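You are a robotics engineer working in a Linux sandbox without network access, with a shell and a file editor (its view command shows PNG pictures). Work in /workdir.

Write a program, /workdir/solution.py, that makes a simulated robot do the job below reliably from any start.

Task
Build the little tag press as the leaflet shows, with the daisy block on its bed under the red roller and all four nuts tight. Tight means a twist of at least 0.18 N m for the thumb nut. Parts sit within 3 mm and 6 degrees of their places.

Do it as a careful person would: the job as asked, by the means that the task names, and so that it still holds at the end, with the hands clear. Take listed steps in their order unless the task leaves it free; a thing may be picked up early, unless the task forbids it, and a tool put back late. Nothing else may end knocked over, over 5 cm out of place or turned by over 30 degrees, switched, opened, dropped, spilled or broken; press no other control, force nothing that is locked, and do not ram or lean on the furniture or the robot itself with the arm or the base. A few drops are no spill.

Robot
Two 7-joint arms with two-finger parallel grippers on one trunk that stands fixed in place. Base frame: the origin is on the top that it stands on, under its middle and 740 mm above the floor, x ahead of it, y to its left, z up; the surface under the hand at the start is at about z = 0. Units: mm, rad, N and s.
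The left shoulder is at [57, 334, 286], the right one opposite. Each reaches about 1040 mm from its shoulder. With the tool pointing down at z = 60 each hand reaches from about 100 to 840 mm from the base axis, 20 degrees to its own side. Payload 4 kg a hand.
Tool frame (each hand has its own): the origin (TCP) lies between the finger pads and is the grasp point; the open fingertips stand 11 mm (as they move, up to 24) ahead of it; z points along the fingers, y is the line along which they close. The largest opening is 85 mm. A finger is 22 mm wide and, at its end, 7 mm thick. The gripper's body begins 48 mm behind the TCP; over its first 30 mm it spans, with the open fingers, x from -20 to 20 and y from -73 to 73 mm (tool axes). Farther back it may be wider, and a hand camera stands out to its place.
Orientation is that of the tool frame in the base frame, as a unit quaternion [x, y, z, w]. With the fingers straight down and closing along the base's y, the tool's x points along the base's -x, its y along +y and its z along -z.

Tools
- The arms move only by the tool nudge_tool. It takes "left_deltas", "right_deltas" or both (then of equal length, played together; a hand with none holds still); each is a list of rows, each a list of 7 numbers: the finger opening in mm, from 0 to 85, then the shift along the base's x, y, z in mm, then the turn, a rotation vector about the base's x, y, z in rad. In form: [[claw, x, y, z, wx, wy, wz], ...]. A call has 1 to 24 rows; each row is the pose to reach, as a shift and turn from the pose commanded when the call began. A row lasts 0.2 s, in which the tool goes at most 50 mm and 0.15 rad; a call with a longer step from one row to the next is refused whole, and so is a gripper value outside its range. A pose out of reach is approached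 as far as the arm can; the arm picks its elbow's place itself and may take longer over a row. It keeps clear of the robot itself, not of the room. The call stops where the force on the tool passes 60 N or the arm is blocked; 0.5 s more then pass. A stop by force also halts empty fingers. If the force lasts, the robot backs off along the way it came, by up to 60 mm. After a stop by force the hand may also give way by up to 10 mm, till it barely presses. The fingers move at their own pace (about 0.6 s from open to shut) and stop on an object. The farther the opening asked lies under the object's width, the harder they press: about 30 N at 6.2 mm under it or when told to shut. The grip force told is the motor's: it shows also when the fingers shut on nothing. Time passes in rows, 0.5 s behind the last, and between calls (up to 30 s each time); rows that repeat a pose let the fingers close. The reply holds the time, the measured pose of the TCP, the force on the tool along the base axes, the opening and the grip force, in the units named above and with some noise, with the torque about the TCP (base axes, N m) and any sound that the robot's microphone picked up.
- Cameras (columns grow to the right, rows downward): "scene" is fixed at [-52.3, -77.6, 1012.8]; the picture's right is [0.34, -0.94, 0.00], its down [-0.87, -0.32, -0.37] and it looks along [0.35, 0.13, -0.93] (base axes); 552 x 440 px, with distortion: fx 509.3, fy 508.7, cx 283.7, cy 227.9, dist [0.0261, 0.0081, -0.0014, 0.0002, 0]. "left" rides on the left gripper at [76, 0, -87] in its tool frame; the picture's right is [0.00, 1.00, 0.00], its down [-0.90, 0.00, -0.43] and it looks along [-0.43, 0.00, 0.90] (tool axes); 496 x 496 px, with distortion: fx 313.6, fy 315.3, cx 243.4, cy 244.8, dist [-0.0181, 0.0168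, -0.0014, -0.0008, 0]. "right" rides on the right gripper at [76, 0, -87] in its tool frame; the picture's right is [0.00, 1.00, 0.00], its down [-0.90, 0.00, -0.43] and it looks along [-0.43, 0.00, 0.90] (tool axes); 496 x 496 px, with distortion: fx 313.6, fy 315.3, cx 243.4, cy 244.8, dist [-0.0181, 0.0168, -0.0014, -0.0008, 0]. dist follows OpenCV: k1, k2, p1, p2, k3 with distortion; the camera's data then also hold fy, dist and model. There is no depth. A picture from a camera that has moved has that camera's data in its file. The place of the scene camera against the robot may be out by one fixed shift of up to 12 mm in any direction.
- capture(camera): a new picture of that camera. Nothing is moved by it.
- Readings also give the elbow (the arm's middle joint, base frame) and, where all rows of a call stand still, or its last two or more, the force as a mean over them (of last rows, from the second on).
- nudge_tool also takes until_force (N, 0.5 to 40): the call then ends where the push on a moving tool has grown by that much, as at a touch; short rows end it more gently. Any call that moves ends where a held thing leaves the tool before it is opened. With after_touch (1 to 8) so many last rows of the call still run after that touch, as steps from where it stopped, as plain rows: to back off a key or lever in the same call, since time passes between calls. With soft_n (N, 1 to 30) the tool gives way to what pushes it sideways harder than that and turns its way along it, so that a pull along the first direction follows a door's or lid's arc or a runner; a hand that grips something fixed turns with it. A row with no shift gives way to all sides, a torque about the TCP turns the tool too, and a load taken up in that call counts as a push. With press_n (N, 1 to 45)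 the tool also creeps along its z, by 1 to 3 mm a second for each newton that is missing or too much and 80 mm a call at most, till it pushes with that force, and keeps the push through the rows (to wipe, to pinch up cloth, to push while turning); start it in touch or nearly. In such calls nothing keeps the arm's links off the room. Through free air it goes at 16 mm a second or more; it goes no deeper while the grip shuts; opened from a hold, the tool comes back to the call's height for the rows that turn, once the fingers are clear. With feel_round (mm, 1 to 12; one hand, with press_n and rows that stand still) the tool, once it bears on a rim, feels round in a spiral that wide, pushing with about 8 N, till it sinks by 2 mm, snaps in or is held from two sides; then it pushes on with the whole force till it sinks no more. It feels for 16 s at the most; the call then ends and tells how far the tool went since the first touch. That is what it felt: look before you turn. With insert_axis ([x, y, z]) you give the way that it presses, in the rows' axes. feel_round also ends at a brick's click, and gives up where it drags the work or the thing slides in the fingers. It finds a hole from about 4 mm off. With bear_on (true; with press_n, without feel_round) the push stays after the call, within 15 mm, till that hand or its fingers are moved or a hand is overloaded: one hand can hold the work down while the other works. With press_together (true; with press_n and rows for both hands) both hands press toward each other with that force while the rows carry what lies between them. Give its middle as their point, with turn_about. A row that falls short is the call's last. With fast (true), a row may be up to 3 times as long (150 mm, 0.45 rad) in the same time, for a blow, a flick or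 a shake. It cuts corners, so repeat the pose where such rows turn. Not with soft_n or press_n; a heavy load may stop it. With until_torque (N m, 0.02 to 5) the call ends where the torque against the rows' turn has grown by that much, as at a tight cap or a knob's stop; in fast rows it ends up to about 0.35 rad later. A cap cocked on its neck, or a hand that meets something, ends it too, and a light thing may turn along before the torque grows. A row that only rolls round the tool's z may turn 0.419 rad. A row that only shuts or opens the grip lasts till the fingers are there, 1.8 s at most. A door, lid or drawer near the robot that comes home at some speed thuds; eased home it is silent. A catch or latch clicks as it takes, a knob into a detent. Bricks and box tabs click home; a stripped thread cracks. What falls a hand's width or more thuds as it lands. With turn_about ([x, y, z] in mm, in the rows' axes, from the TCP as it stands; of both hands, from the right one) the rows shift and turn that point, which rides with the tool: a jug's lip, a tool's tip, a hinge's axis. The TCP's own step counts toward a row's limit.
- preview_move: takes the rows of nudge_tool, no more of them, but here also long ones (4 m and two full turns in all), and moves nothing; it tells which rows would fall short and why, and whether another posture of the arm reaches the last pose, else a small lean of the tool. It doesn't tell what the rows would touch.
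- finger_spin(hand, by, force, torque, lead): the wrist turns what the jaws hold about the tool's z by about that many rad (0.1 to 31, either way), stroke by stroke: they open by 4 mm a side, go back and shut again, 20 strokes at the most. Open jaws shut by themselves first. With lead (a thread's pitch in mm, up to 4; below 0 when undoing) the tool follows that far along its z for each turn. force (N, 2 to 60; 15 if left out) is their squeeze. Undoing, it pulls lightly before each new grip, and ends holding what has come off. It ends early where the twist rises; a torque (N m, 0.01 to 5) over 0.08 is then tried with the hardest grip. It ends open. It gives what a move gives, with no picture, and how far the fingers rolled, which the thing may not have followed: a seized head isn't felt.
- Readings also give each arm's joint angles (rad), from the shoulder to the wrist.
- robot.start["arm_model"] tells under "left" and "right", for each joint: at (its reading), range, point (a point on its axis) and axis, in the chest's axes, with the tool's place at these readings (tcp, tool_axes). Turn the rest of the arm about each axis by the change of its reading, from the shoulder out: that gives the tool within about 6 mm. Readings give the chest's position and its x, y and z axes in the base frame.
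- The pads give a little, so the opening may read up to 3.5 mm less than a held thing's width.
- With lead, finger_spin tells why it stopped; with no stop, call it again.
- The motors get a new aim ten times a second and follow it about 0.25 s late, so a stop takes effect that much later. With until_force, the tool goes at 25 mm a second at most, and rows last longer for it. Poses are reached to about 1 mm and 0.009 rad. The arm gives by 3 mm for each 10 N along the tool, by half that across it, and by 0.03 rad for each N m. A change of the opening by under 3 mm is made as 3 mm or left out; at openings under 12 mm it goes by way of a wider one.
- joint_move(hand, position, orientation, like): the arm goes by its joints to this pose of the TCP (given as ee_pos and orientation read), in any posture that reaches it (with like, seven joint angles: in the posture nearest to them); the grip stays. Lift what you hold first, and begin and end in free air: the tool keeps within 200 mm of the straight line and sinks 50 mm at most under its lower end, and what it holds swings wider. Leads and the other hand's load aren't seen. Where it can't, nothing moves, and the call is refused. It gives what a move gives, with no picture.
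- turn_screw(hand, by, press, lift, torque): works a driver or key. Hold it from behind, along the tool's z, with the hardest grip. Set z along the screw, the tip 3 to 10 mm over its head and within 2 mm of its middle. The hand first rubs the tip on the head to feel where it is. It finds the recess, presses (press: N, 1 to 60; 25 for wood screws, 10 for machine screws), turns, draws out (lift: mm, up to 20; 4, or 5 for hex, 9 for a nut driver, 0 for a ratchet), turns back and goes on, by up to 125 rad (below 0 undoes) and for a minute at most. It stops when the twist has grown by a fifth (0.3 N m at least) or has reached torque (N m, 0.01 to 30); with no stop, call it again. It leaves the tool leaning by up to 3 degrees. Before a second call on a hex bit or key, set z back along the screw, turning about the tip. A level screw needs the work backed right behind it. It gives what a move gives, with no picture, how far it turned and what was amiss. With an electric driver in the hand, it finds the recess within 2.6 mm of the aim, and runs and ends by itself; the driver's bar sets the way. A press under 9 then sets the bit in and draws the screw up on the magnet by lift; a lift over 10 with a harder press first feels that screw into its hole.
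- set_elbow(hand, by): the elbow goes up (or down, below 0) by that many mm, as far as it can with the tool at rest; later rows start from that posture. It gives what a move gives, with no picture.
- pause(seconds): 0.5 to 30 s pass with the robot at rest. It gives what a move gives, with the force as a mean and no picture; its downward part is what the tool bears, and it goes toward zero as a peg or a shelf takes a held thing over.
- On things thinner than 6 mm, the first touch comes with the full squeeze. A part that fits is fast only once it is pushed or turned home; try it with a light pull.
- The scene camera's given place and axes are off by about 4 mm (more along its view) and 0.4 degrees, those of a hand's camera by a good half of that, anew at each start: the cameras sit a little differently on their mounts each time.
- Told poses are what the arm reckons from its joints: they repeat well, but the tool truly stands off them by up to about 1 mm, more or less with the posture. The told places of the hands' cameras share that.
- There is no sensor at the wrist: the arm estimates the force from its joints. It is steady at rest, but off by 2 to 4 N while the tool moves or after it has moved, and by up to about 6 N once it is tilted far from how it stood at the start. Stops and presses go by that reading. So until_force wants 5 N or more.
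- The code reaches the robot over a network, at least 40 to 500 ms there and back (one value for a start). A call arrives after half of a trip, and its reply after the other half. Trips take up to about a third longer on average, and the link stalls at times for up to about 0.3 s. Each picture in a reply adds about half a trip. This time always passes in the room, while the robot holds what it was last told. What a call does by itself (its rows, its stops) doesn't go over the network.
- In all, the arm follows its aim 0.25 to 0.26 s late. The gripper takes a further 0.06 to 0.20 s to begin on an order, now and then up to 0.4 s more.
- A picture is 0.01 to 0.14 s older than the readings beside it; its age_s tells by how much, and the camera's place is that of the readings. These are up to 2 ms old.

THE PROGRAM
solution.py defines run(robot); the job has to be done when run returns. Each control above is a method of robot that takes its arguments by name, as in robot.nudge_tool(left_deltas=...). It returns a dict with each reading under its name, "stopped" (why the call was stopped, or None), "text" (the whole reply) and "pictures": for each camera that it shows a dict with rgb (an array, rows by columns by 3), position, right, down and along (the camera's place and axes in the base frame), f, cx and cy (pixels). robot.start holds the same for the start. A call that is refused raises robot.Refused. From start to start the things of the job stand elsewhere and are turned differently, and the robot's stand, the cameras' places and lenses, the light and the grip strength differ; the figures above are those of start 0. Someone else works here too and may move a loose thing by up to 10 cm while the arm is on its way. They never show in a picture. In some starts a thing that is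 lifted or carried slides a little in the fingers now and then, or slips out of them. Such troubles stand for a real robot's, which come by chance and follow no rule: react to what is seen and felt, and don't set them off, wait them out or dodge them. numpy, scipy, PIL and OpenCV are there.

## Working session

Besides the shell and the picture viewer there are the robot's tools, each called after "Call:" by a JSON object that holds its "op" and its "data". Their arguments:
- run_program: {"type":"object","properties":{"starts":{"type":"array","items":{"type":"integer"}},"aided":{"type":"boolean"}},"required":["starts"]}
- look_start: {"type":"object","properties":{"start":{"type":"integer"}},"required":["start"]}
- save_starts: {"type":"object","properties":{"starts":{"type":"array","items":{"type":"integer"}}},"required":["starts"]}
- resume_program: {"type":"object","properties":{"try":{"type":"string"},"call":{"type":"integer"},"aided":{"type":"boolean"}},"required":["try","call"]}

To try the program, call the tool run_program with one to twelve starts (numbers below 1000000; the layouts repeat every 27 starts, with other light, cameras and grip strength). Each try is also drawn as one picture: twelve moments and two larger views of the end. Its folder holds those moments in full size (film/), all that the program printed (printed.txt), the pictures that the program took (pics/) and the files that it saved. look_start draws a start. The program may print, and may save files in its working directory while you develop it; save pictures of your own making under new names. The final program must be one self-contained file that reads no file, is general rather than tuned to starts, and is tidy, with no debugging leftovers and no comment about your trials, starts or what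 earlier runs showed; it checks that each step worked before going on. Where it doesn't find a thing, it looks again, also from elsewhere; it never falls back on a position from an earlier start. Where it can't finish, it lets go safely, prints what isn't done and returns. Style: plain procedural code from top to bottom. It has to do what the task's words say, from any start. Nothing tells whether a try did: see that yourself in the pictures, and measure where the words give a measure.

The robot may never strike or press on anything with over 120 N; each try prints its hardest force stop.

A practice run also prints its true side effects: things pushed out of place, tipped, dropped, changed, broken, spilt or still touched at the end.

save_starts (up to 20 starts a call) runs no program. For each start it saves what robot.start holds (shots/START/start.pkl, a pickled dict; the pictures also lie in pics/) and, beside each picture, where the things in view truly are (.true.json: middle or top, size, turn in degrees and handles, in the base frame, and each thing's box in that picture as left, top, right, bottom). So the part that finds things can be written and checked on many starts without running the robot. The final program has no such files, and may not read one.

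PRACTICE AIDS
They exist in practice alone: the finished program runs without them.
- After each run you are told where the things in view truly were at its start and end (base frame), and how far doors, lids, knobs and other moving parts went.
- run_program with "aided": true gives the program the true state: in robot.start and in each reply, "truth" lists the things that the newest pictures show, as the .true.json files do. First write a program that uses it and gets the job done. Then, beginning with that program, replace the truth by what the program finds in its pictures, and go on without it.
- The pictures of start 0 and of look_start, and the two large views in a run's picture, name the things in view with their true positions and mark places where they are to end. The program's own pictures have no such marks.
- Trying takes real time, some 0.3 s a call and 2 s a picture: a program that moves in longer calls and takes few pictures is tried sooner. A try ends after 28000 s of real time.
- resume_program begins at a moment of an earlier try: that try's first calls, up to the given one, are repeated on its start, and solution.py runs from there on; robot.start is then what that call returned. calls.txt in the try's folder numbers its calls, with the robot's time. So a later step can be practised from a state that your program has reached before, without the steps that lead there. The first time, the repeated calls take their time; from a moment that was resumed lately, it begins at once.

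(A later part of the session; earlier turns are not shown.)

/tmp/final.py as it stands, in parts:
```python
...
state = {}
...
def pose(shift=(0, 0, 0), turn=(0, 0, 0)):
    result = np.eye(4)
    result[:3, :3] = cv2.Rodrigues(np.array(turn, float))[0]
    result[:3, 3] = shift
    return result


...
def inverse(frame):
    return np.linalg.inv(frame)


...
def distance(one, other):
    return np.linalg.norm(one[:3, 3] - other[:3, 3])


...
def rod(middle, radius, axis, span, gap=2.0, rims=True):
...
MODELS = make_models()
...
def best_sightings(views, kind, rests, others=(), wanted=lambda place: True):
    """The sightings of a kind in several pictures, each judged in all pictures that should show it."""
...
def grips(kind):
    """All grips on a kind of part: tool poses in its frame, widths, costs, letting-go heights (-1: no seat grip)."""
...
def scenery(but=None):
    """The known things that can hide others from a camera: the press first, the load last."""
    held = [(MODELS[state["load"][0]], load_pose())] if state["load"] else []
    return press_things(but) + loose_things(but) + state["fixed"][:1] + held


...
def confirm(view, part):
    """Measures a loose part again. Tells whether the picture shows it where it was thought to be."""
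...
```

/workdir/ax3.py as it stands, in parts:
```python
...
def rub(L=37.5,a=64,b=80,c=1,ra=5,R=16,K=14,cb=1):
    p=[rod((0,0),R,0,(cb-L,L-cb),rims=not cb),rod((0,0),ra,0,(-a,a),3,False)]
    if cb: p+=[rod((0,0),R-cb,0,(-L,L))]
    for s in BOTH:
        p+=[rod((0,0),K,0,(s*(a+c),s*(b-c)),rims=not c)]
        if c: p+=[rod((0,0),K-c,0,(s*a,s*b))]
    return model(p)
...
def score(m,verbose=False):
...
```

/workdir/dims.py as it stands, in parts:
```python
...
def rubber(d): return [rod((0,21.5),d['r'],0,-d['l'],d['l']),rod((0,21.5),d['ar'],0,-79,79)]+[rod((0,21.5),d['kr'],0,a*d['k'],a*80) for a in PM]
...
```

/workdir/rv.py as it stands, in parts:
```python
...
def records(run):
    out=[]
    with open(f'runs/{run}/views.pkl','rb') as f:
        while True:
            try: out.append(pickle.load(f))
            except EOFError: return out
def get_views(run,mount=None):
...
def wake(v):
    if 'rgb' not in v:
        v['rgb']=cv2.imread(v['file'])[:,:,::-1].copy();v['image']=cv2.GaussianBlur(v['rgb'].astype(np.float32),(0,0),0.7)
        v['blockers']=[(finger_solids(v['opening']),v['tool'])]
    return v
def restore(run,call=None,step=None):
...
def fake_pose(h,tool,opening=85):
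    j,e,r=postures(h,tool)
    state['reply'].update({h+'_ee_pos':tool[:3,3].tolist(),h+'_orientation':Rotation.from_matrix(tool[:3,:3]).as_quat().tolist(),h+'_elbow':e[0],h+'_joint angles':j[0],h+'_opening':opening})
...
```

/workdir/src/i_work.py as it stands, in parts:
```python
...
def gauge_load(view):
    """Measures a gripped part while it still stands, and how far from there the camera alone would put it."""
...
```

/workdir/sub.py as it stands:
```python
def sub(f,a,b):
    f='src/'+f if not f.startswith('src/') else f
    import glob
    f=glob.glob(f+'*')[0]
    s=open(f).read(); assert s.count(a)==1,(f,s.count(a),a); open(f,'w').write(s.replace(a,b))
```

```bash
cd /workdir && export OMP_NUM_THREADS=1 OPENBLAS_NUM_THREADS=1 && cp -r src /tmp/src_032 && cat d14.py && python - <<'E'
from ax3 import *
print(score(rub(a=63.3,L=37.7,b=79.8,cb=1.3)))
print(score(rub(a=63.3,L=37.7,b=79.8,cb=1.2,R=15.9)))
E
cat src/h_search.py
```

```text
from col import *
import time
COUNT={'frame':2,'rubber':1,'steel':1,'bed':1,'daisy':1,'bearing':2,'nut':4,'pressure':2,'bar':2}
for i in (list(map(int,sys.argv[1:])) or ds.starts()):
    d=ds.load(i);T=[tpose(t) for t in d['all'] if t['name'] in ds.KIND];t0=time.time()
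    V=views(d)
    B=best_sightings(V,'base',[np.eye(4)],wanted=lambda p:-60<p[0]<1000 and abs(p[1])<720)[0][1]
    L=find_leaflet(V,B)
    tl=[np.round(apply(inverse(L),t['centre'])[:2]).tolist() for t in d['all'] if 'leaflet' in t['name']]
    def wanted(p):
        q=apply(inverse(L),p)
        return -60<p[0]<1000 and abs(p[1])<720 and (q[0]<0 or q[0]<260 and abs(q[1])>210)
    others=[(MODELS['leaflet'],L),(MODELS['base'],B)];out='';found=[]
    for k,n in COUNT.items():
        S=best_sightings(V,k,[pose((0,0,{'steel':21,'rubber':22}.get(k,0)))],others,wanted)
        err=[min([distance(f,p) for kk,p in T if kk==k]) for m,f in S[:n]]
        out+=f" {k[:3]} {S[n-1][0] if len(S)>=n else 0:.2f}/{S[n][0] if len(S)>n else 0:.2f}"+(f" ERR{np.round(err)}" if max(err+[0])>5 else '')
        others+=[(MODELS[k],f) for m,f in S[:n]];found+=[(k,f) for m,f in S[:n]]
    dep=max(apply(inverse(L),f[:3,3])[0] for k,f in found)
    print(i,len(T),out,'dep',round(dep),tl,round(time.time()-t0),flush=True)
    pickle.dump(dict(base=B,leaflet=L,found=found,ground=seen_through(V,GROUND)),open(f'v/found{i}.pkl','wb'))
gauge 0.829 seat 0.864 gx 0.85 seatx 0.77 resid -0.07+-0.48 spread 0.37 tilt 0.04 dz 0.19 bias [-0.02  0.13  0.1 ]
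gauge 0.832 seat 0.864 gx 0.85 seatx 0.80 resid -0.05+-0.47 spread 0.39 tilt -0.08 dz 0.34 bias [-0.01  0.17  0.11]
# ---------------------------------------------------------------- getting about and looking round

KIT = {"frame": 2, "rubber": 1, "steel": 1, "bed": 1, "daisy": 1, "bearing": 2, "nut": 4, "pressure": 2, "bar": 2}
LOOKOUTS = [[(330, 120, 430, 3.14), (520, 60, 400, -0.2), (600, 330, 380, 0.1), (330, 400, 430, 0.2)],
            [(230, 60, 430, 2.6), (430, 190, 430, 1.0), (640, 200, 400, -0.3), (420, 480, 430, 1.6)]]
FURNITURE_HEIGHT = 320
ALOFT = 410
TRUST = 8
LEVEL_STARTS = [flat(x, y, yaw) for x, y, yaw in itertools.product((0, -3.5, 3.5), (0, -3.5, 3.5), (0, -0.04, 0.04))]


def load_pose():
    return tool_pose(state["hand"]) @ state["load"][1]


def follow(hand, goal):
    start = tool_pose(hand)
    if np.linalg.norm((goal - start)[:2, 3]) < 12 and np.linalg.norm(turn_between(start, goal)) < 0.25:
        return move(hand, [goal])
    opening = round(reading(hand, "opening") if state["load"] else state["claw"][hand])
    way = find_way(hand, start, goal, opening, state["load"])
    note("way", hand, way and len(way), way and max(tool[2, 3] for tool in way))  #DEV
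    return way is not None and move(hand, way[1:])


def aloft(hand, tool):
    """An easy pose high above this one."""
    root = shoulder(hand)[:2]
    offset = tool[:2, 3] - root
    upright = Rotation.align_vectors([-UP], [tool[:3, 2]])[0].as_matrix() @ tool[:3, :3]
    place = root + unit(offset) * np.clip(np.linalg.norm(offset), 300, 560)
    return pointing_down(*place, ALOFT, yaw_of(upright) + PI)


def rise(hand):
    """Takes a hand up into free air, straight up where no planned way leads there. Tells whether it is high enough."""
    if wrist_flipped(hand) or not follow(hand, aloft(hand, tool_pose(hand))):
        move(hand, [raised(tool_pose(hand), max(0, ALOFT - tool_pose(hand)[2, 3]))], until_force=20)
        if 200 < tool_pose(hand)[2, 3] < ALOFT - 50:
            swing_to(hand, aloft(hand, tool_pose(hand)))
    return tool_pose(hand)[2, 3] > ALOFT - 50


def travel(hand, goal):
    """Takes a hand, and what it holds, to a pose by a clear way. Tells whether it came there."""
    if hand != state["hand"]:
        if not travel(state["hand"], parked(state["hand"])):
            raise Unfinished("one arm can't make way for the other")
        state["hand"] = hand
    raise_elbow(hand)
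    for _ in range(3):
        before = state["reply"]
        if not wrist_flipped(hand) and follow(hand, goal):
            return True
        if state["reply"] is not before and state["reply"]["stopped"]:
            return False
        if wrist_flipped(hand) or not raise_elbow(hand, 8):
            break
    note("by the joints", reading(hand, "joint angles"))  #DEV
    if not rise(hand):
        return False
    stops = [aloft(hand, below) @ flat(0, 0, turn) for turn in (0, 1, -1, 2, -2) for below in (goal, tool_pose(hand))]
    return any(np.isfinite(strain(hand, stop)[0]) and swing_to(hand, stop) for stop in stops) and follow(hand, goal)


def scenery(but=None):
    """The known things that can hide others from a camera: the press first, the load last."""
    held = [(MODELS[state["load"][0]], load_pose())] if state["load"] else []
    return press_things(but) + loose_things(but) + state["fixed"][:1] + held


def viewpoints(point, away, seen_from):
    """Hands and tool poses whose camera looks at a point from that far, the best first."""
    choices = []
    for hand in [state["hand"]] if state["load"] else HANDS:
        room = obstacles(hand, known_things())
        for yaw, lean in itertools.product(np.arange(12) * PI / 6, (0, -0.3, 0.3)):
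            tool = pointing_down(0, 0, 0, yaw) @ pose(turn=(0, lean, 0))
            eye = point - away * tool[:3, :3] @ unit(MOUNT[:3, 2] - 0.12 * MOUNT[:3, 1])
            tool[:3, 3] = eye - tool[:3, :3] @ MOUNT[:3, 3]
            cost = strain(hand, tool)[0] + 4 * (hand != state["hand"]) + 3 * abs(lean)
            cost += np.linalg.norm(turn_between(tool_pose(hand), tool))
            cost += sum(12 * max(0, 1 - np.linalg.norm(eye - other) / (0.7 * away)) for other in seen_from)
            if np.isfinite(cost) and clearance(hand, tool, postures(hand, tool)[1][0], 85, room, state["load"]) > 20:
                choices.append((cost + 6 * hidden(point[None] + 15 * UP, eye, scenery())[0], hand, tool))
    return [choice[1:] for choice in sorted(choices, key=lambda choice: choice[0])]


def look_at(point, away, count, earlier=()):
    """Pictures of a place, each from a side that the others don't show."""
    views = []
    for _ in range(count):
        seen_from = [view["camera"][:3, 3] for view in [*earlier, *views]]
        for hand, tool in viewpoints(np.array(point, float), away, seen_from)[:3]:
            if not state["load"]:
                state["claw"][hand] = 85
            if travel(hand, tool):
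                views.append(look(hand))
                break
    return views


def survey(places):
    """Pictures of the whole table from both hands, which begin high up and end parked."""
    views = []
    for hand in HANDS[::-1]:
        lookouts = [pointing_down(x, SIDE[hand] * y, z, SIDE[hand] * yaw) for x, y, z, yaw in places]
        views += [look(hand) for tool in [*lookouts, parked(hand)] if swing_to(hand, tool)]
        if distance(tool_pose(hand), parked(hand)) > 15:
            raise Unfinished("an arm can't be parked")
    return views


def mount_cameras(views):
    """Measures how each camera sits on its hand, and corrects these views by it."""
    for hand in HANDS:
        own = [view for view in views if view["hand"] == hand]
        mounts = [mount for mount, _ in sorted(map(calibrate, own), key=lambda entry: -entry[1])[:3]]
        state["mount"][hand] = min(mounts, key=lambda mount: sum(distance(mount, other) for other in mounts))
        note("mount", hand, [mount[:3, 3].round(2).tolist() for mount in mounts])  #DEV
        for view in own:
            view["camera"] = view["tool"] @ state["mount"][hand]


def margins(mask):
    """How far each place of the ground map lies within this mask."""
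    return CELL * cv2.distanceTransform(np.pad(np.uint8(mask), 1), cv2.DIST_L2, 5)[1:-1, 1:-1]


def map_table(views):
    """Notes how far each place lies within the table's outline. Returns where the table shows bare."""
    bare = cv2.morphologyEx(np.uint8(seen_through(views, GROUND) > 0), cv2.MORPH_OPEN, np.ones((5, 5), np.uint8))
    _, labels, boxes, _ = cv2.connectedComponentsWithStats(bare)
    outline = np.zeros_like(bare)
    cv2.fillConvexPoly(outline, cv2.convexHull(cv2.findNonZero(np.uint8(labels == 1 + boxes[1:, 4].argmax()))), 1)
    state["inland"] = margins(outline)
    return bare > 0


def fence_off(leaflet):
    """Points that stand for any furniture round the table, but for the side that the leaflet is read from."""
    places = GROUND[::5, ::5].reshape(-1, 3)
    inside = GROUND[state["inland"] > 0]
    beyond, nearest = cKDTree(inside).query(places)
    outside = (beyond > 25) & (unit(places - inside[nearest]) @ leaflet[:3, 0] > -0.85)
    walls = [places[outside & (beyond < 60)] + height * UP for height in range(0, FURNITURE_HEIGHT, 25)]
    return np.vstack([*walls, places[outside] + FURNITURE_HEIGHT * UP])


def on_table(place):
    return -170 < place[0] < 1000 and abs(place[1]) < 720 and state["inland"][cell_of(place)] > 0


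def before_leaflet(place):
    ahead, aside, _ = apply(inverse(state["fixed"][0][1]), place)
    return on_table(place) and (ahead < 0 or ahead < 260 and abs(aside) > 210)


def sightings_by_shape(views, kind, rests):
    """The clear sightings of a kind among all that isn't known yet, for when the light has changed its colour."""
    views = [{**view, "any colour": True} for view in views]
    found = best_sightings(views, kind, rests, known_things(), before_leaflet)
    return [frame for merit, frame in found if merit > 1.3 * SURE]


def find_kit(views):
    """Finds the base, the leaflet and the parts, and notes how much bare table there is round each place."""
    bare = map_table(views)
    bases = best_sightings(views, "base", [pose()], wanted=on_table)
    if not bases:
        raise Unfinished("the base isn't to be seen")
    state["press"] = bases[0][1]
    leaflet = find_leaflet(views, state["press"])
    state["fence"] = fence_off(leaflet)
    state["fixed"] = [(MODELS["leaflet"], leaflet), (MODELS["stand"], pose()), (MODELS["easels"], leaflet)]
    for kind, count in KIT.items():
        found = best_sightings(views, kind, [pose((0, 0, ON_REST.get(kind, 0)))], scenery(), before_leaflet)
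        note("found", kind, [(round(merit, 2), vec(frame)[[0, 1, 5]].round().tolist()) for merit, frame in found[:count + 1]])  #DEV
        places = [frame for merit, frame in found if merit > 0.7 * SURE][:count]
        state["parts"] += [{"kind": kind, "pose": frame, "seat": None, "failed": [], "doubt": -TRUST}
                           for frame in places + [None] * (count - len(places))]
    rollers = [part["pose"] for part in state["parts"] if part["kind"] in ON_REST and part["pose"] is not None]
    if len(rollers) == 2 and distance(*rollers) < 80:
        state["fixed"].append((MODELS["rest"], flat(*np.mean(rollers, 0)[:2, 3], yaw_of(rollers[0]))))
    for part in state["parts"]:
        if part["pose"] is None:
            upright = [pose((0, 0, ON_REST.get(part["kind"], 0)))]
            part["pose"] = next(iter(sightings_by_shape(views, part["kind"], upright)), None)
            note("by shape", part["kind"], part["pose"] is not None and vec(part["pose"]))  #DEV
    for shape, frame in loose_things():
        bare |= np.linalg.norm(GROUND[..., :2] - frame[:2, 3], axis=2) < shape["radius"] + 15
    bare &= apply(inverse(leaflet), GROUND)[..., 0] < 200
    state["bare"] = margins(bare)


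def first_look():
    for hand in HANDS:
        move(hand, [raised(tool_pose(hand), 400 - tool_pose(hand)[2, 3])])
    if not swing_to("left", parked("left")):
        raise Unfinished("an arm can't be parked")
    views = survey(LOOKOUTS[0])
    mount_cameras(views)
    find_kit(views)
    if not measure_press(look_at(state["press"][:3, 3], 280, 1)):
        find_press()


def turned_over(kind, frame):
    return frame @ pose(MODELS[kind]["middle"], PI * X) @ pose(-MODELS[kind]["middle"])


def right_way_up(view, part, frame):
    """A part's measured pose, turned over if the pictures have come to speak for its notch being at the other end.

    Its doubt sums up how many more edges are for that than against it. Earlier pictures weigh TRUST at the most.
    """
    kind, frames = part["kind"], (frame, turned_over(part["kind"], frame))
    if kind in ("bearing", "pressure"):
        kept, turned = (evidence([view], kind, each, scenery(part))[0] for each in frames)
        part["doubt"] += turned - kept
        note("way up", kind, turned - kept, part["doubt"], "TURNED" * int(part["doubt"] > 0))  #DEV
    frame, part["doubt"] = frames[int(part["doubt"] > 0)], -min(abs(part["doubt"]), TRUST)
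    return frame


def confirm(view, part):
    """Measures a loose part again. Tells whether the picture shows it where it was thought to be."""
    kind, others = part["kind"], scenery(part)
    colours = colour_map(view, kind)
    guesses = [part["pose"], slide_onto_colour(view, colours, kind, part["pose"])[1]]
    frame, share = max((settle(view, kind, guess, others, 3) for guess in guesses), key=lambda entry: entry[1])
    middle = pose(apply(frame, MODELS[kind]["middle"]), yaw_of(frame) * UP)
    guesses = [middle @ start @ inverse(middle) @ frame for start in LEVEL_STARTS]
    frame, share = max((settle(view, kind, guess, others, 1.5) for guess in guesses), key=lambda entry: entry[1])
    frame, share = settle(view, kind, frame, others, 1.5)
    match = colour_match(view, colours, kind, frame)
    note("confirm", kind, vec(inverse(part["pose"]) @ frame), share, match)  #DEV
    keep("confirm", view, [(kind, frame)])  #DEV
    if share + 0.3 * match < 0.52:
        return False
    part["pose"] = right_way_up(view, part, frame)
    return True


def things_near(point, reach):
    return [(shape, frame) for shape, frame in known_things() if shape is not MODELS["easels"]
            and np.linalg.norm(apply(frame, shape["cloud"]) - point, axis=1).min() < reach]


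def identify(views, kind, place, guesses):
    """The pose of a part that these close pictures show near a place, lying in any way, or None."""
    others, middle = things_near(place, 170), MODELS[kind]["middle"]
    rests = likely_poses(kind, place)
    resting = best_sightings(views, kind, rests, scenery(), lambda spot: np.linalg.norm(spot - place) < 80)
    guesses = [*guesses, *(frame for _, frame in resting[:3])]
    volume, corner, clumps = coloured_places(views, kind, place, 112, others)
    clumps = sorted(clumps[:4], key=lambda clump: np.linalg.norm(clump - place))[:2]
    for clump in clumps:
        guesses += poses_in_volume(volume, corner, kind, clump)
    guesses += [turned_over(kind, frame) for frame in guesses]
    for spot in [place, *(clump for clump in clumps if np.linalg.norm(clump - place) > 9)]:
        guesses += poses_on_edges(views, kind, likely_poses(kind, spot), spot, others)
    twins = [apply(frame, middle) for shape, frame in others if shape is MODELS[kind]]
    frames = [brought_to_rest(kind, fit_freely(views, kind, frame, others)) for frame in guesses]
    rated = [(*evidence(views, kind, frame, others), frame) for frame in frames
             if all(np.linalg.norm(apply(frame, middle) - twin) > 12 for twin in twins)]
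    rated.sort(key=lambda entry: -entry[0])
    note("identify", kind, len(guesses), [(round(e), round(c, 2), vec(frame).round().tolist()) for e, c, frame in rated[:3]])  #DEV
    for view in views: keep("identify", view, [(kind, rated[0][2])] if rated else [])  #DEV
    return next((frame for _, certainty, frame in rated if certainty > 0.55), None)


def widening_search(near, views):
    """Adds pictures to views step by step: round a place, of the table, of the press, of the table from elsewhere.

    After each step it yields the place that was looked at, or None for the table.
    """
    for away, count in [(300, 2), (420, 3)] * (near is not None):
        views += look_at((*near[:2], 20), away, count, views)
        yield near
    for lookouts in LOOKOUTS[::-1]:
        state["claw"].update(left=85, right=85)
        views += survey(lookouts) if travel(state["hand"], parked(state["hand"])) else []
        yield None
        views += look_at(raised(state["press"], 20)[:3, 3], 330, 3, views)
        yield state["press"][:3, 3]


def leads(views, kind, centre, guesses):
    """Yields the places where these pictures suggest a part, the likeliest first, each with poses to try there."""
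    middle, rests = MODELS[kind]["middle"], likely_poses(kind, centre)
    found = best_sightings(views, kind, rests, scenery(), before_leaflet)[:2]
    note("hunt", kind, len(views), [(round(merit, 2), vec(frame).round().tolist()) for merit, frame in found])  #DEV
    for frame in [*(frame for merit, frame in found if merit > 1.5 * SURE), *guesses]:
        yield apply(frame, middle), []
    if centre is not None:
        clumps = coloured_places(views, kind, centre, 220, things_near(centre, 330))[2]
        note("clumps", np.array(clumps[:3]).tolist())  #DEV
        for clump in list(filter(before_leaflet, clumps))[:2]:
            yield clump, []
    for frame in (frame for merit, frame in found if merit > 0.5 * SURE):
        yield apply(frame, middle), []
    for frame in sightings_by_shape(views, kind, rests)[:2]:
        note("by shape", vec(frame))  #DEV
        yield apply(frame, middle), [frame]


def hunt(part, near=None, guesses=()):
    """Looks for a part that isn't where it was, going close to each place where the pictures suggest it."""
    kind, views, checked = part["kind"], [], []
    part.update(pose=None, doubt=0)
    for centre in widening_search(near, views):
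        for place, hints in leads(views, kind, centre, guesses):
            if all(np.linalg.norm(place - other) > 35 for other in checked):
                checked.append(place)
                close = look_at(place, 220, 3)
                close += look_at(place, 340, 3 - len(close), close)
                close += [view for view in views if well_shown(view, kind, pose(place))][:3 - len(close)]
                if close and np.linalg.norm((place - state["press"][:3, 3])[:2]) < 130:
                    measure_press(close)
                    hints += [state["press"] @ seat for seat in dict(STEPS)[kind]]
                part["pose"] = identify(close, kind, place, [*guesses, *hints]) if close else None
                if part["pose"] is not None:
                    for view in close:
                        part["pose"] = right_way_up(view, part, part["pose"])
                    return
    raise Unfinished(f"a {NAMES[kind]} can't be found")


def measure_press(views):
    """Measures the press again. Tells whether the pictures show it about where it was thought to be."""
    things, spread = press_things(), (3, 3, 0.1, 1e-4, 1e-4, 0.03)
    share, motion = best_fit(views, things, LEVEL_STARTS, spread, state["press"], scenery()[len(things):], 0.6)
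    frame = motion @ state["press"]
    note("press", vec(inverse(state["press"]) @ frame), share)  #DEV
    keep("press", views[0], [("base", frame)])  #DEV
    if share > 0.4:
        state["press"] = flat(*frame[:2, 3], yaw_of(frame))
    return share > 0.4


def find_press():
    """Looks for the press where it isn't found in its place."""
    views, old = [], state["press"]
    for _ in range(3):
        views += look_at(old[:3, 3], 400, 1, views)
        for _, frame in best_sightings(views, "base", [pose()], wanted=before_leaflet)[:3]:
            state["press"] = frame if abs(wrap(yaw_of(frame) - yaw_of(old))) < PI / 2 else frame @ flat(0, 0, PI)
            if measure_press(views[-1:]):
                return
        state["press"] = old
    raise Unfinished("the press can't be found")
```

```bash
cd /workdir && export OMP_NUM_THREADS=1 OPENBLAS_NUM_THREADS=1 && cat > ax5.py <<'E'
from rv import *
print('grips',len(grips('rubber')[0]), MODELS['rubber']['half'], len(MODELS['rubber']['cloud']))
for run in sorted(glob.glob('runs/032_*')):
    run=run[5:];V=get_views(run);R=records(run);restore(run,step=1)
    vs=[wake(v) for v in list(V.values())[:10]]
    part=[p for p in state['parts'] if p['kind']=='rubber'][0]
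    f=best_sightings(vs,'rubber',[pose((0,0,21.7))],scenery(part),before_leaflet)
    out=f'{run} {[round(m,2) for m,_ in f[:2]]} {distance(f[0][1],part["pose"]):.1f}'
    c=[r for r in R if r['tag']=='confirm' and r['things'][0][0]=='rubber'][-1]
    state.update(press=c['press'],parts=c['parts'],load=None)
    part=[p for p in state['parts'] if p['kind']=='rubber'][0]
    def note(*a):
        global out
        if a[0] in('confirm','gauge','load'): out+=' | '+a[0]+' '+' '.join(str(np.round(x,2)) for x in a[2:] if not isinstance(x,str))
    confirm(wake(V[c['call']]),part)
    g=[r for r in R if r['tag']=='gauge' and r['things'][0][0]=='rubber'][-1]
    v=wake(V[g['call']]);ih=inverse(v['tool'])@part['pose'];part['pose']=None
    ih=g['load'][1]@pose(((inverse(g['load'][1])@ih)[0,3],0,0))
    state.update(load=('rubber',ih),hand=v['hand']);fake_pose(v['hand'],v['tool'])
    gauge_load(v)
    print(' '.join(out.split()),flush=True)
E
python ax5.py > /tmp/old.txt &
cp -r src /tmp/src_tmp; sleep 5
python - <<'E'
from sub import sub
sub('b_','''    rubber = [rod((0, 0), 16, 0, (-37.5, 37.5)), rod((0, 0), 5, 0, (-64, 64), 3, False)]''','''    rubber = [*chamfered_rod(16, (-37.7, 37.7), 1.3), rod((0, 0), 5, 0, (-64, 64), 3, False)]''')
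sub('b_','''        rubber.append(rod((0, 0), 14, 0, (a * 64, a * 80)))''','''        rubber += chamfered_rod(14, sorted((a * 63.3, a * 79.8)), 1)''')
sub('b_','''def surface(solids, gap):''','''def chamfered_rod(radius, span, chamfer):
    """The two pieces of a rod along x whose rims are cut back."""
    return [rod((0, 0), radius, 0, (span[0] + chamfer, span[1] - chamfer), rims=False),
            rod((0, 0), radius - chamfer, 0, span)]


def surface(solids, gap):''')
E
python ax5.py > /tmp/new.txt; wait; cat /tmp/old.txt /tmp/new.txt
```

```text
grips 172 [80. 16. 16.] 820
confirm rubber [ 0.76 -2.45  0.    0.    0.   -0.28] 0.75 0.78
gauge rubber [-1.13 -0.1   0.01  0.03  0.11 -0.01] [ 0.01  0.01  0.68 -0.    1.02 -0.03] 0.79
032_start163 [0.46] 0.0
confirm rubber [-0.75 -0.02 -0.01  0.    0.   -0.62] 0.7 0.76
gauge rubber [-0.55 -0.04 -0.01  0.01 -0.02  0.1 ] [ 0.    0.08 -1.19 -0.02  0.04 -0.1 ] 0.7
032_start164 [0.41] 0.0
confirm rubber [ 0.55  0.67 -0.01 -0.   -0.    0.05] 0.75 0.79
gauge rubber [-1.36 -0.07  0.02  0.02  0.01 -0.15] [-0.07  0.01  1.2  -0.    1.24 -0.07] 0.81
032_start168 [0.56, 0.3] 0.0
confirm rubber [ 0.59 -0.91 -0.01  0.   -0.    0.1 ] 0.66 0.8
gauge rubber [-0.88 -0.03  0.    0.01  0.1   0.03] [ 0.05 -0.02  0.93  0.01  1.47  0.01] 0.75
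032_start174 [0.52] 0.0
confirm rubber [ 0.46 -1.15 -0.01  0.   -0.    0.49] 0.68 0.77
gauge rubber [-0.97 -0.08  0.01  0.02  0.13  0.08] [-0.12  0.06  1.33 -0.02  1.1  -0.07] 0.8
032_start177 [0.5] 0.0
confirm rubber [-0.79 -0.53 -0.01  0.   -0.    0.11] 0.66 0.78
gauge rubber [ 1.81 -0.03  0.01  0.    0.27  0.04] [-1.3   0.04  1.68 -0.01 -0.51  0.02] 0.59
032_start178 [0.57] 0.0
confirm rubber [ 3.11  1.85 -0.01  0.   -0.   -0.07] 0.66 0.72
gauge rubber [-1.78  0.13 -0.01 -0.03  0.13 -0.34] [ 0.07 -0.09  0.59  0.03  1.49  0.12] 0.72
032_start179 [0.56] 0.0
confirm rubber [-0.13 -0.87 -0.01  0.   -0.   -0.09] 0.61 0.72
gauge rubber [-0.59 -0.05 -0.01  0.02  0.11  0.04] [ 0.04  0.03  0.64 -0.01  1.49 -0.03] 0.62
032_start181 [0.46] 0.0
confirm rubber [ 1.35  1.56 -0.01  0.   -0.    0.08] 0.69 0.76
gauge rubber [-1.61  0.03  0.01  0.    0.14 -0.27] [-0.01 -0.03  0.87  0.01  1.39  0.01] 0.78
032_start182 [0.54] 0.0
confirm rubber [-0.31  0.76 -0.01 -0.   -0.   -0.49] 0.7 0.76
gauge rubber [-1.69  0.01  0.01 -0.    0.05 -0.02] [-0.   -0.04  1.32  0.01  1.41  0.05] 0.84
032_start183 [0.45] 0.0
confirm rubber [ 2.3   0.33 -0.    0.   -0.   -0.07] 0.7 0.69
gauge rubber [-1.92  0.02 -0.01 -0.    0.1  -0.06] [ 0.11 -0.03 -0.66  0.01  0.3   0.08] 0.79
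032_start184 [0.51] 0.0
confirm rubber [-1.1   0.1  -0.02 -0.   -0.    0.  ] 0.73 0.72
gauge rubber [ 0.01 -0.04 -0.01  0.02  0.14 -0.23] [ 0.09  0.12 -1.22 -0.03 -0.14 -0.13] 0.74
032_start186 [0.56] 0.0
grips 164 [79.8 16.  16. ] 1006
confirm rubber [ 0.54 -2.45  0.    0.    0.   -0.29] 0.71 0.82
gauge rubber [ 0.34 -0.14 -0.01  0.05  0.02  0.03] [ 0.11  0.05 -0.74 -0.01 -0.67 -0.08] 0.92
032_start163 [0.49] 0.3
confirm rubber [-0.92 -0.01 -0.01  0.    0.   -0.61] 0.81 0.8
gauge rubber [-0.6   0.01 -0.01 -0.    0.14  0.02] [ 0.09 -0.02 -0.5   0.01 -0.12  0.04] 0.89
032_start164 [0.36] 2.2
confirm rubber [ 0.61  0.68  0.    0.   -0.    0.04] 0.81 0.84
gauge rubber [-0.18 -0.1  -0.02  0.04  0.02 -0.12] [ 0.04  0.06 -0.21 -0.02 -0.02 -0.11] 0.81
032_start168 [0.58] 0.3
confirm rubber [ 0.67 -0.91  0.   -0.   -0.    0.08] 0.79 0.84
gauge rubber [ 0.36 -0.07 -0.02  0.02  0.07  0.1 ] [ 0.03  0.03 -0.42 -0.01 -0.2  -0.08] 0.88
032_start174 [0.59] 0.3
confirm rubber [ 0.54 -1.14  0.   -0.   -0.    0.49] 0.81 0.82
gauge rubber [ 0.15 -0.03  0.    0.01 -0.06  0.  ] [-0.   -0.01  0.    0.   -0.07  0.01] 0.84
032_start177 [0.54] 1.7
confirm rubber [-0.57 -0.53 -0.01  0.   -0.    0.11] 0.83 0.82
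gauge rubber [ 0.43  0.    0.01 -0.    0.02 -0.01] [-0.01 -0.    0.09  0.    0.07  0.  ] 0.81
032_start178 [0.62] 1.0
confirm rubber [ 1.74  1.86 -0.01 -0.   -0.   -0.06] 0.76 0.77
gauge rubber [ 0.03 -0.01  0.02  0.   -0.01 -0.14] [-0.03  0.    0.19 -0.    0.04 -0.01] 0.76
032_start179 [0.61] 0.2
confirm rubber [ 0.03 -0.87 -0.01  0.   -0.   -0.09] 0.74 0.78
gauge rubber [-0.41 -0.03  0.    0.01  0.06 -0.01] [-0.01 -0.02  0.03  0.01  0.16  0.02] 0.78
032_start181 [0.49] 0.1
confirm rubber [ 0.83  1.54 -0.    0.   -0.    0.09] 0.77 0.81
gauge rubber [ 0.08 -0.03 -0.02  0.01  0.03 -0.19] [ 0.11  0.04 -0.28 -0.01  0.04 -0.08] 0.81
032_start182 [0.59] 0.2
confirm rubber [-0.76  0.76 -0.   -0.   -0.   -0.48] 0.81 0.77
gauge rubber [ 0.07 -0.04 -0.    0.01  0.05  0.04] [ 0.01 -0.   -0.03  0.    0.08  0.01] 0.8
032_start183 [0.47] 0.3
confirm rubber [ 0.81  0.32 -0.01 -0.   -0.   -0.06] 0.76 0.74
gauge rubber [ 0.01  0.01  0.02 -0.   -0.09 -0.05] [-0.03  0.01  0.21 -0.   -0.04 -0.02] 0.87
032_start184 [0.52] 0.1
confirm rubber [-0.95  0.1  -0.    0.   -0.   -0.03] 0.82 0.76
gauge rubber [ 0.2  -0.06  0.01  0.01 -0.08 -0.21] [-0.01 -0.    0.07  0.   -0.02 -0.01] 0.86
032_start186 [0.62] 0.3
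```

```bash
cd /workdir; for r in runs/032_* runs/025_*; do echo -n "${r#*start}: "; grep -h " bed \[" $r/log.txt | grep -v "plan\|load\|gauge\|confirm\|seat\|found\|hunt\|identify" | tail -1 | cut -c13-110 | tr -s ' ' | tr '\n' '|';  grep -h "in seat daisy" $r/log.txt | tail -1| cut -c13-110 | tr -s ' ' | tr '\n' '|'; echo; done
```

```text
163: bed [-0.16 -0.25 52.12 -0. 0.02 0.16] 0.93|in seat daisy [ 0.14 -0.48 0.27 -0.13 -0.2 0.03] 0.86|
164: bed [ 0.04 -0.1 51.77 0. 0.08 0.11] 0.79|in seat daisy [-0.26 0. 0.71 -0.55 0.22 -0.25] 0.84|
168: bed [ 0.32 -0.24 51.7 0. -0.02 -0.42] 0.9|in seat daisy [ 0.4 -0.04 0.3 -0.77 -0.13 0.06] 0.87|
174: bed [-0.02 -0.14 51.95 -0. 0.03 0.14] 0.8|in seat daisy [-0.25 -0.13 0.17 -0.54 -0.11 -0.2 ] 0.92|
177: bed [ 0.06 0.03 51.79 -0.01 -0.03 -0.24] 0.86|in seat daisy [ 0.52 0.06 0.37 -0.73 0.17 0.18] 0.81|
178: bed [ 0.36 0.05 51.43 0.01 -0.05 -0.14] 0.86|in seat daisy [ 0.11 0.03 -0.13 0.26 0.3 -0.12] 0.86|
179: bed [ 0.08 0.82 51.89 0. -0.01 -0.11] 0.86|in seat daisy [-0.08 0.24 -0.11 0.67 0.04 0.18] 0.85|
181: bed [ 0.23 -0.5 51.99 0. 0.01 -0.11] 0.72|in seat daisy [ 0.34 -0.17 0. 0.16 0.21 -0.2 ] 0.76|
182: bed [ 0.3 0.47 51.75 0. -0.02 0.23] 0.9|in seat daisy [ 0.14 -0.06 0.28 -0.53 0.17 0.01] 0.84|
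183: bed [ 0.01 -0.07 51.76 0. -0. 0.52] 0.79|in seat daisy [-0.44 0.66 -0.53 -0.46 -0.28 -0.14] 0.87|
184: bed [-0.39 -0.33 51.57 0. -0.03 -0.09] 0.85|in seat daisy [ 0.42 -0.48 -0.33 -0.18 -0.12 -0.13] 0.95|
186: bed [-0.15 -0.26 51.67 -0. 0.04 -0.19] 0.91|in seat daisy [ 0.3 -0.11 0.27 -0.89 0.09 0.32] 0.88|
54: bed [ 0.15 -0.33 51.77 0.02 -0.04 -0.18] 0.8|in seat daisy [0.34 0.06 0.63 0.84 0.08 0.01] 0.81|
55: bed [-0.95 0.17 51.39 0. -0. 0.34] 0.88|in seat daisy [ 0.35 0.15 0.2 -0.94 -0.21 0.04] 0.92|
56: bed [ 0.92 -0.33 51.69 0.04 0.02 -0.29] 0.94|in seat daisy [0.41 0.1 0.55 0.01 0.34 0.23] 0.92|
60: bed [ 0.05 -0.6 51.28 0.05 -0.02 0.12] 0.93|in seat daisy [ 0.12 0.36 -0.47 -0.14 -0.12 0.11] 0.84|
63: bed [ 0.96 -0.25 51.78 0. 0.03 -0.32] 0.89|in seat daisy [ 0.56 -0.21 0.33 -0.16 0.08 -0.1 ] 0.9|
69: bed [ 0.71 0.14 51.66 -0.02 0.05 0.08] 0.77|in seat daisy [ 0.2 0.33 0.38 -1.26 -0.13 0.16] 0.84|
70: bed [ 0.31 0.32 52.1 0.01 -0.09 -0.66] 0.73|in seat daisy [ 0.01 0.08 0.39 -0.11 0.31 0.08] 0.84|
72: bed [ 0.63 0.54 51.49 -0.06 0.04 0.27] 0.85|in seat daisy [ 0.39 0.41 0.49 -0.47 0.1 0.17] 0.82|
74: bed [ 0.35 -0.24 51.53 0.03 -0.02 0.39] 0.86|in seat daisy [-0.22 0.39 0.09 -1.23 -0.11 0.03] 0.86|
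75: bed [ 0.54 0.31 51.6 0.03 -0.01 0.28] 0.83|in seat daisy [-0.3 0.04 0.18 -1.34 0.03 0.33] 0.83|
76: bed [-1.27 0.13 51.59 0. -0.04 0.42] 0.82|in seat daisy [-0.12 -0.3 -0.61 -0.5 0.25 -0.41] 0.84|
78: bed [-0.21 -0.22 51.95 0.01 -0. 0.32] 0.73|in seat daisy [ 0.15 0.04 -0.07 -0.16 -0.04 0.29] 0.84|
```

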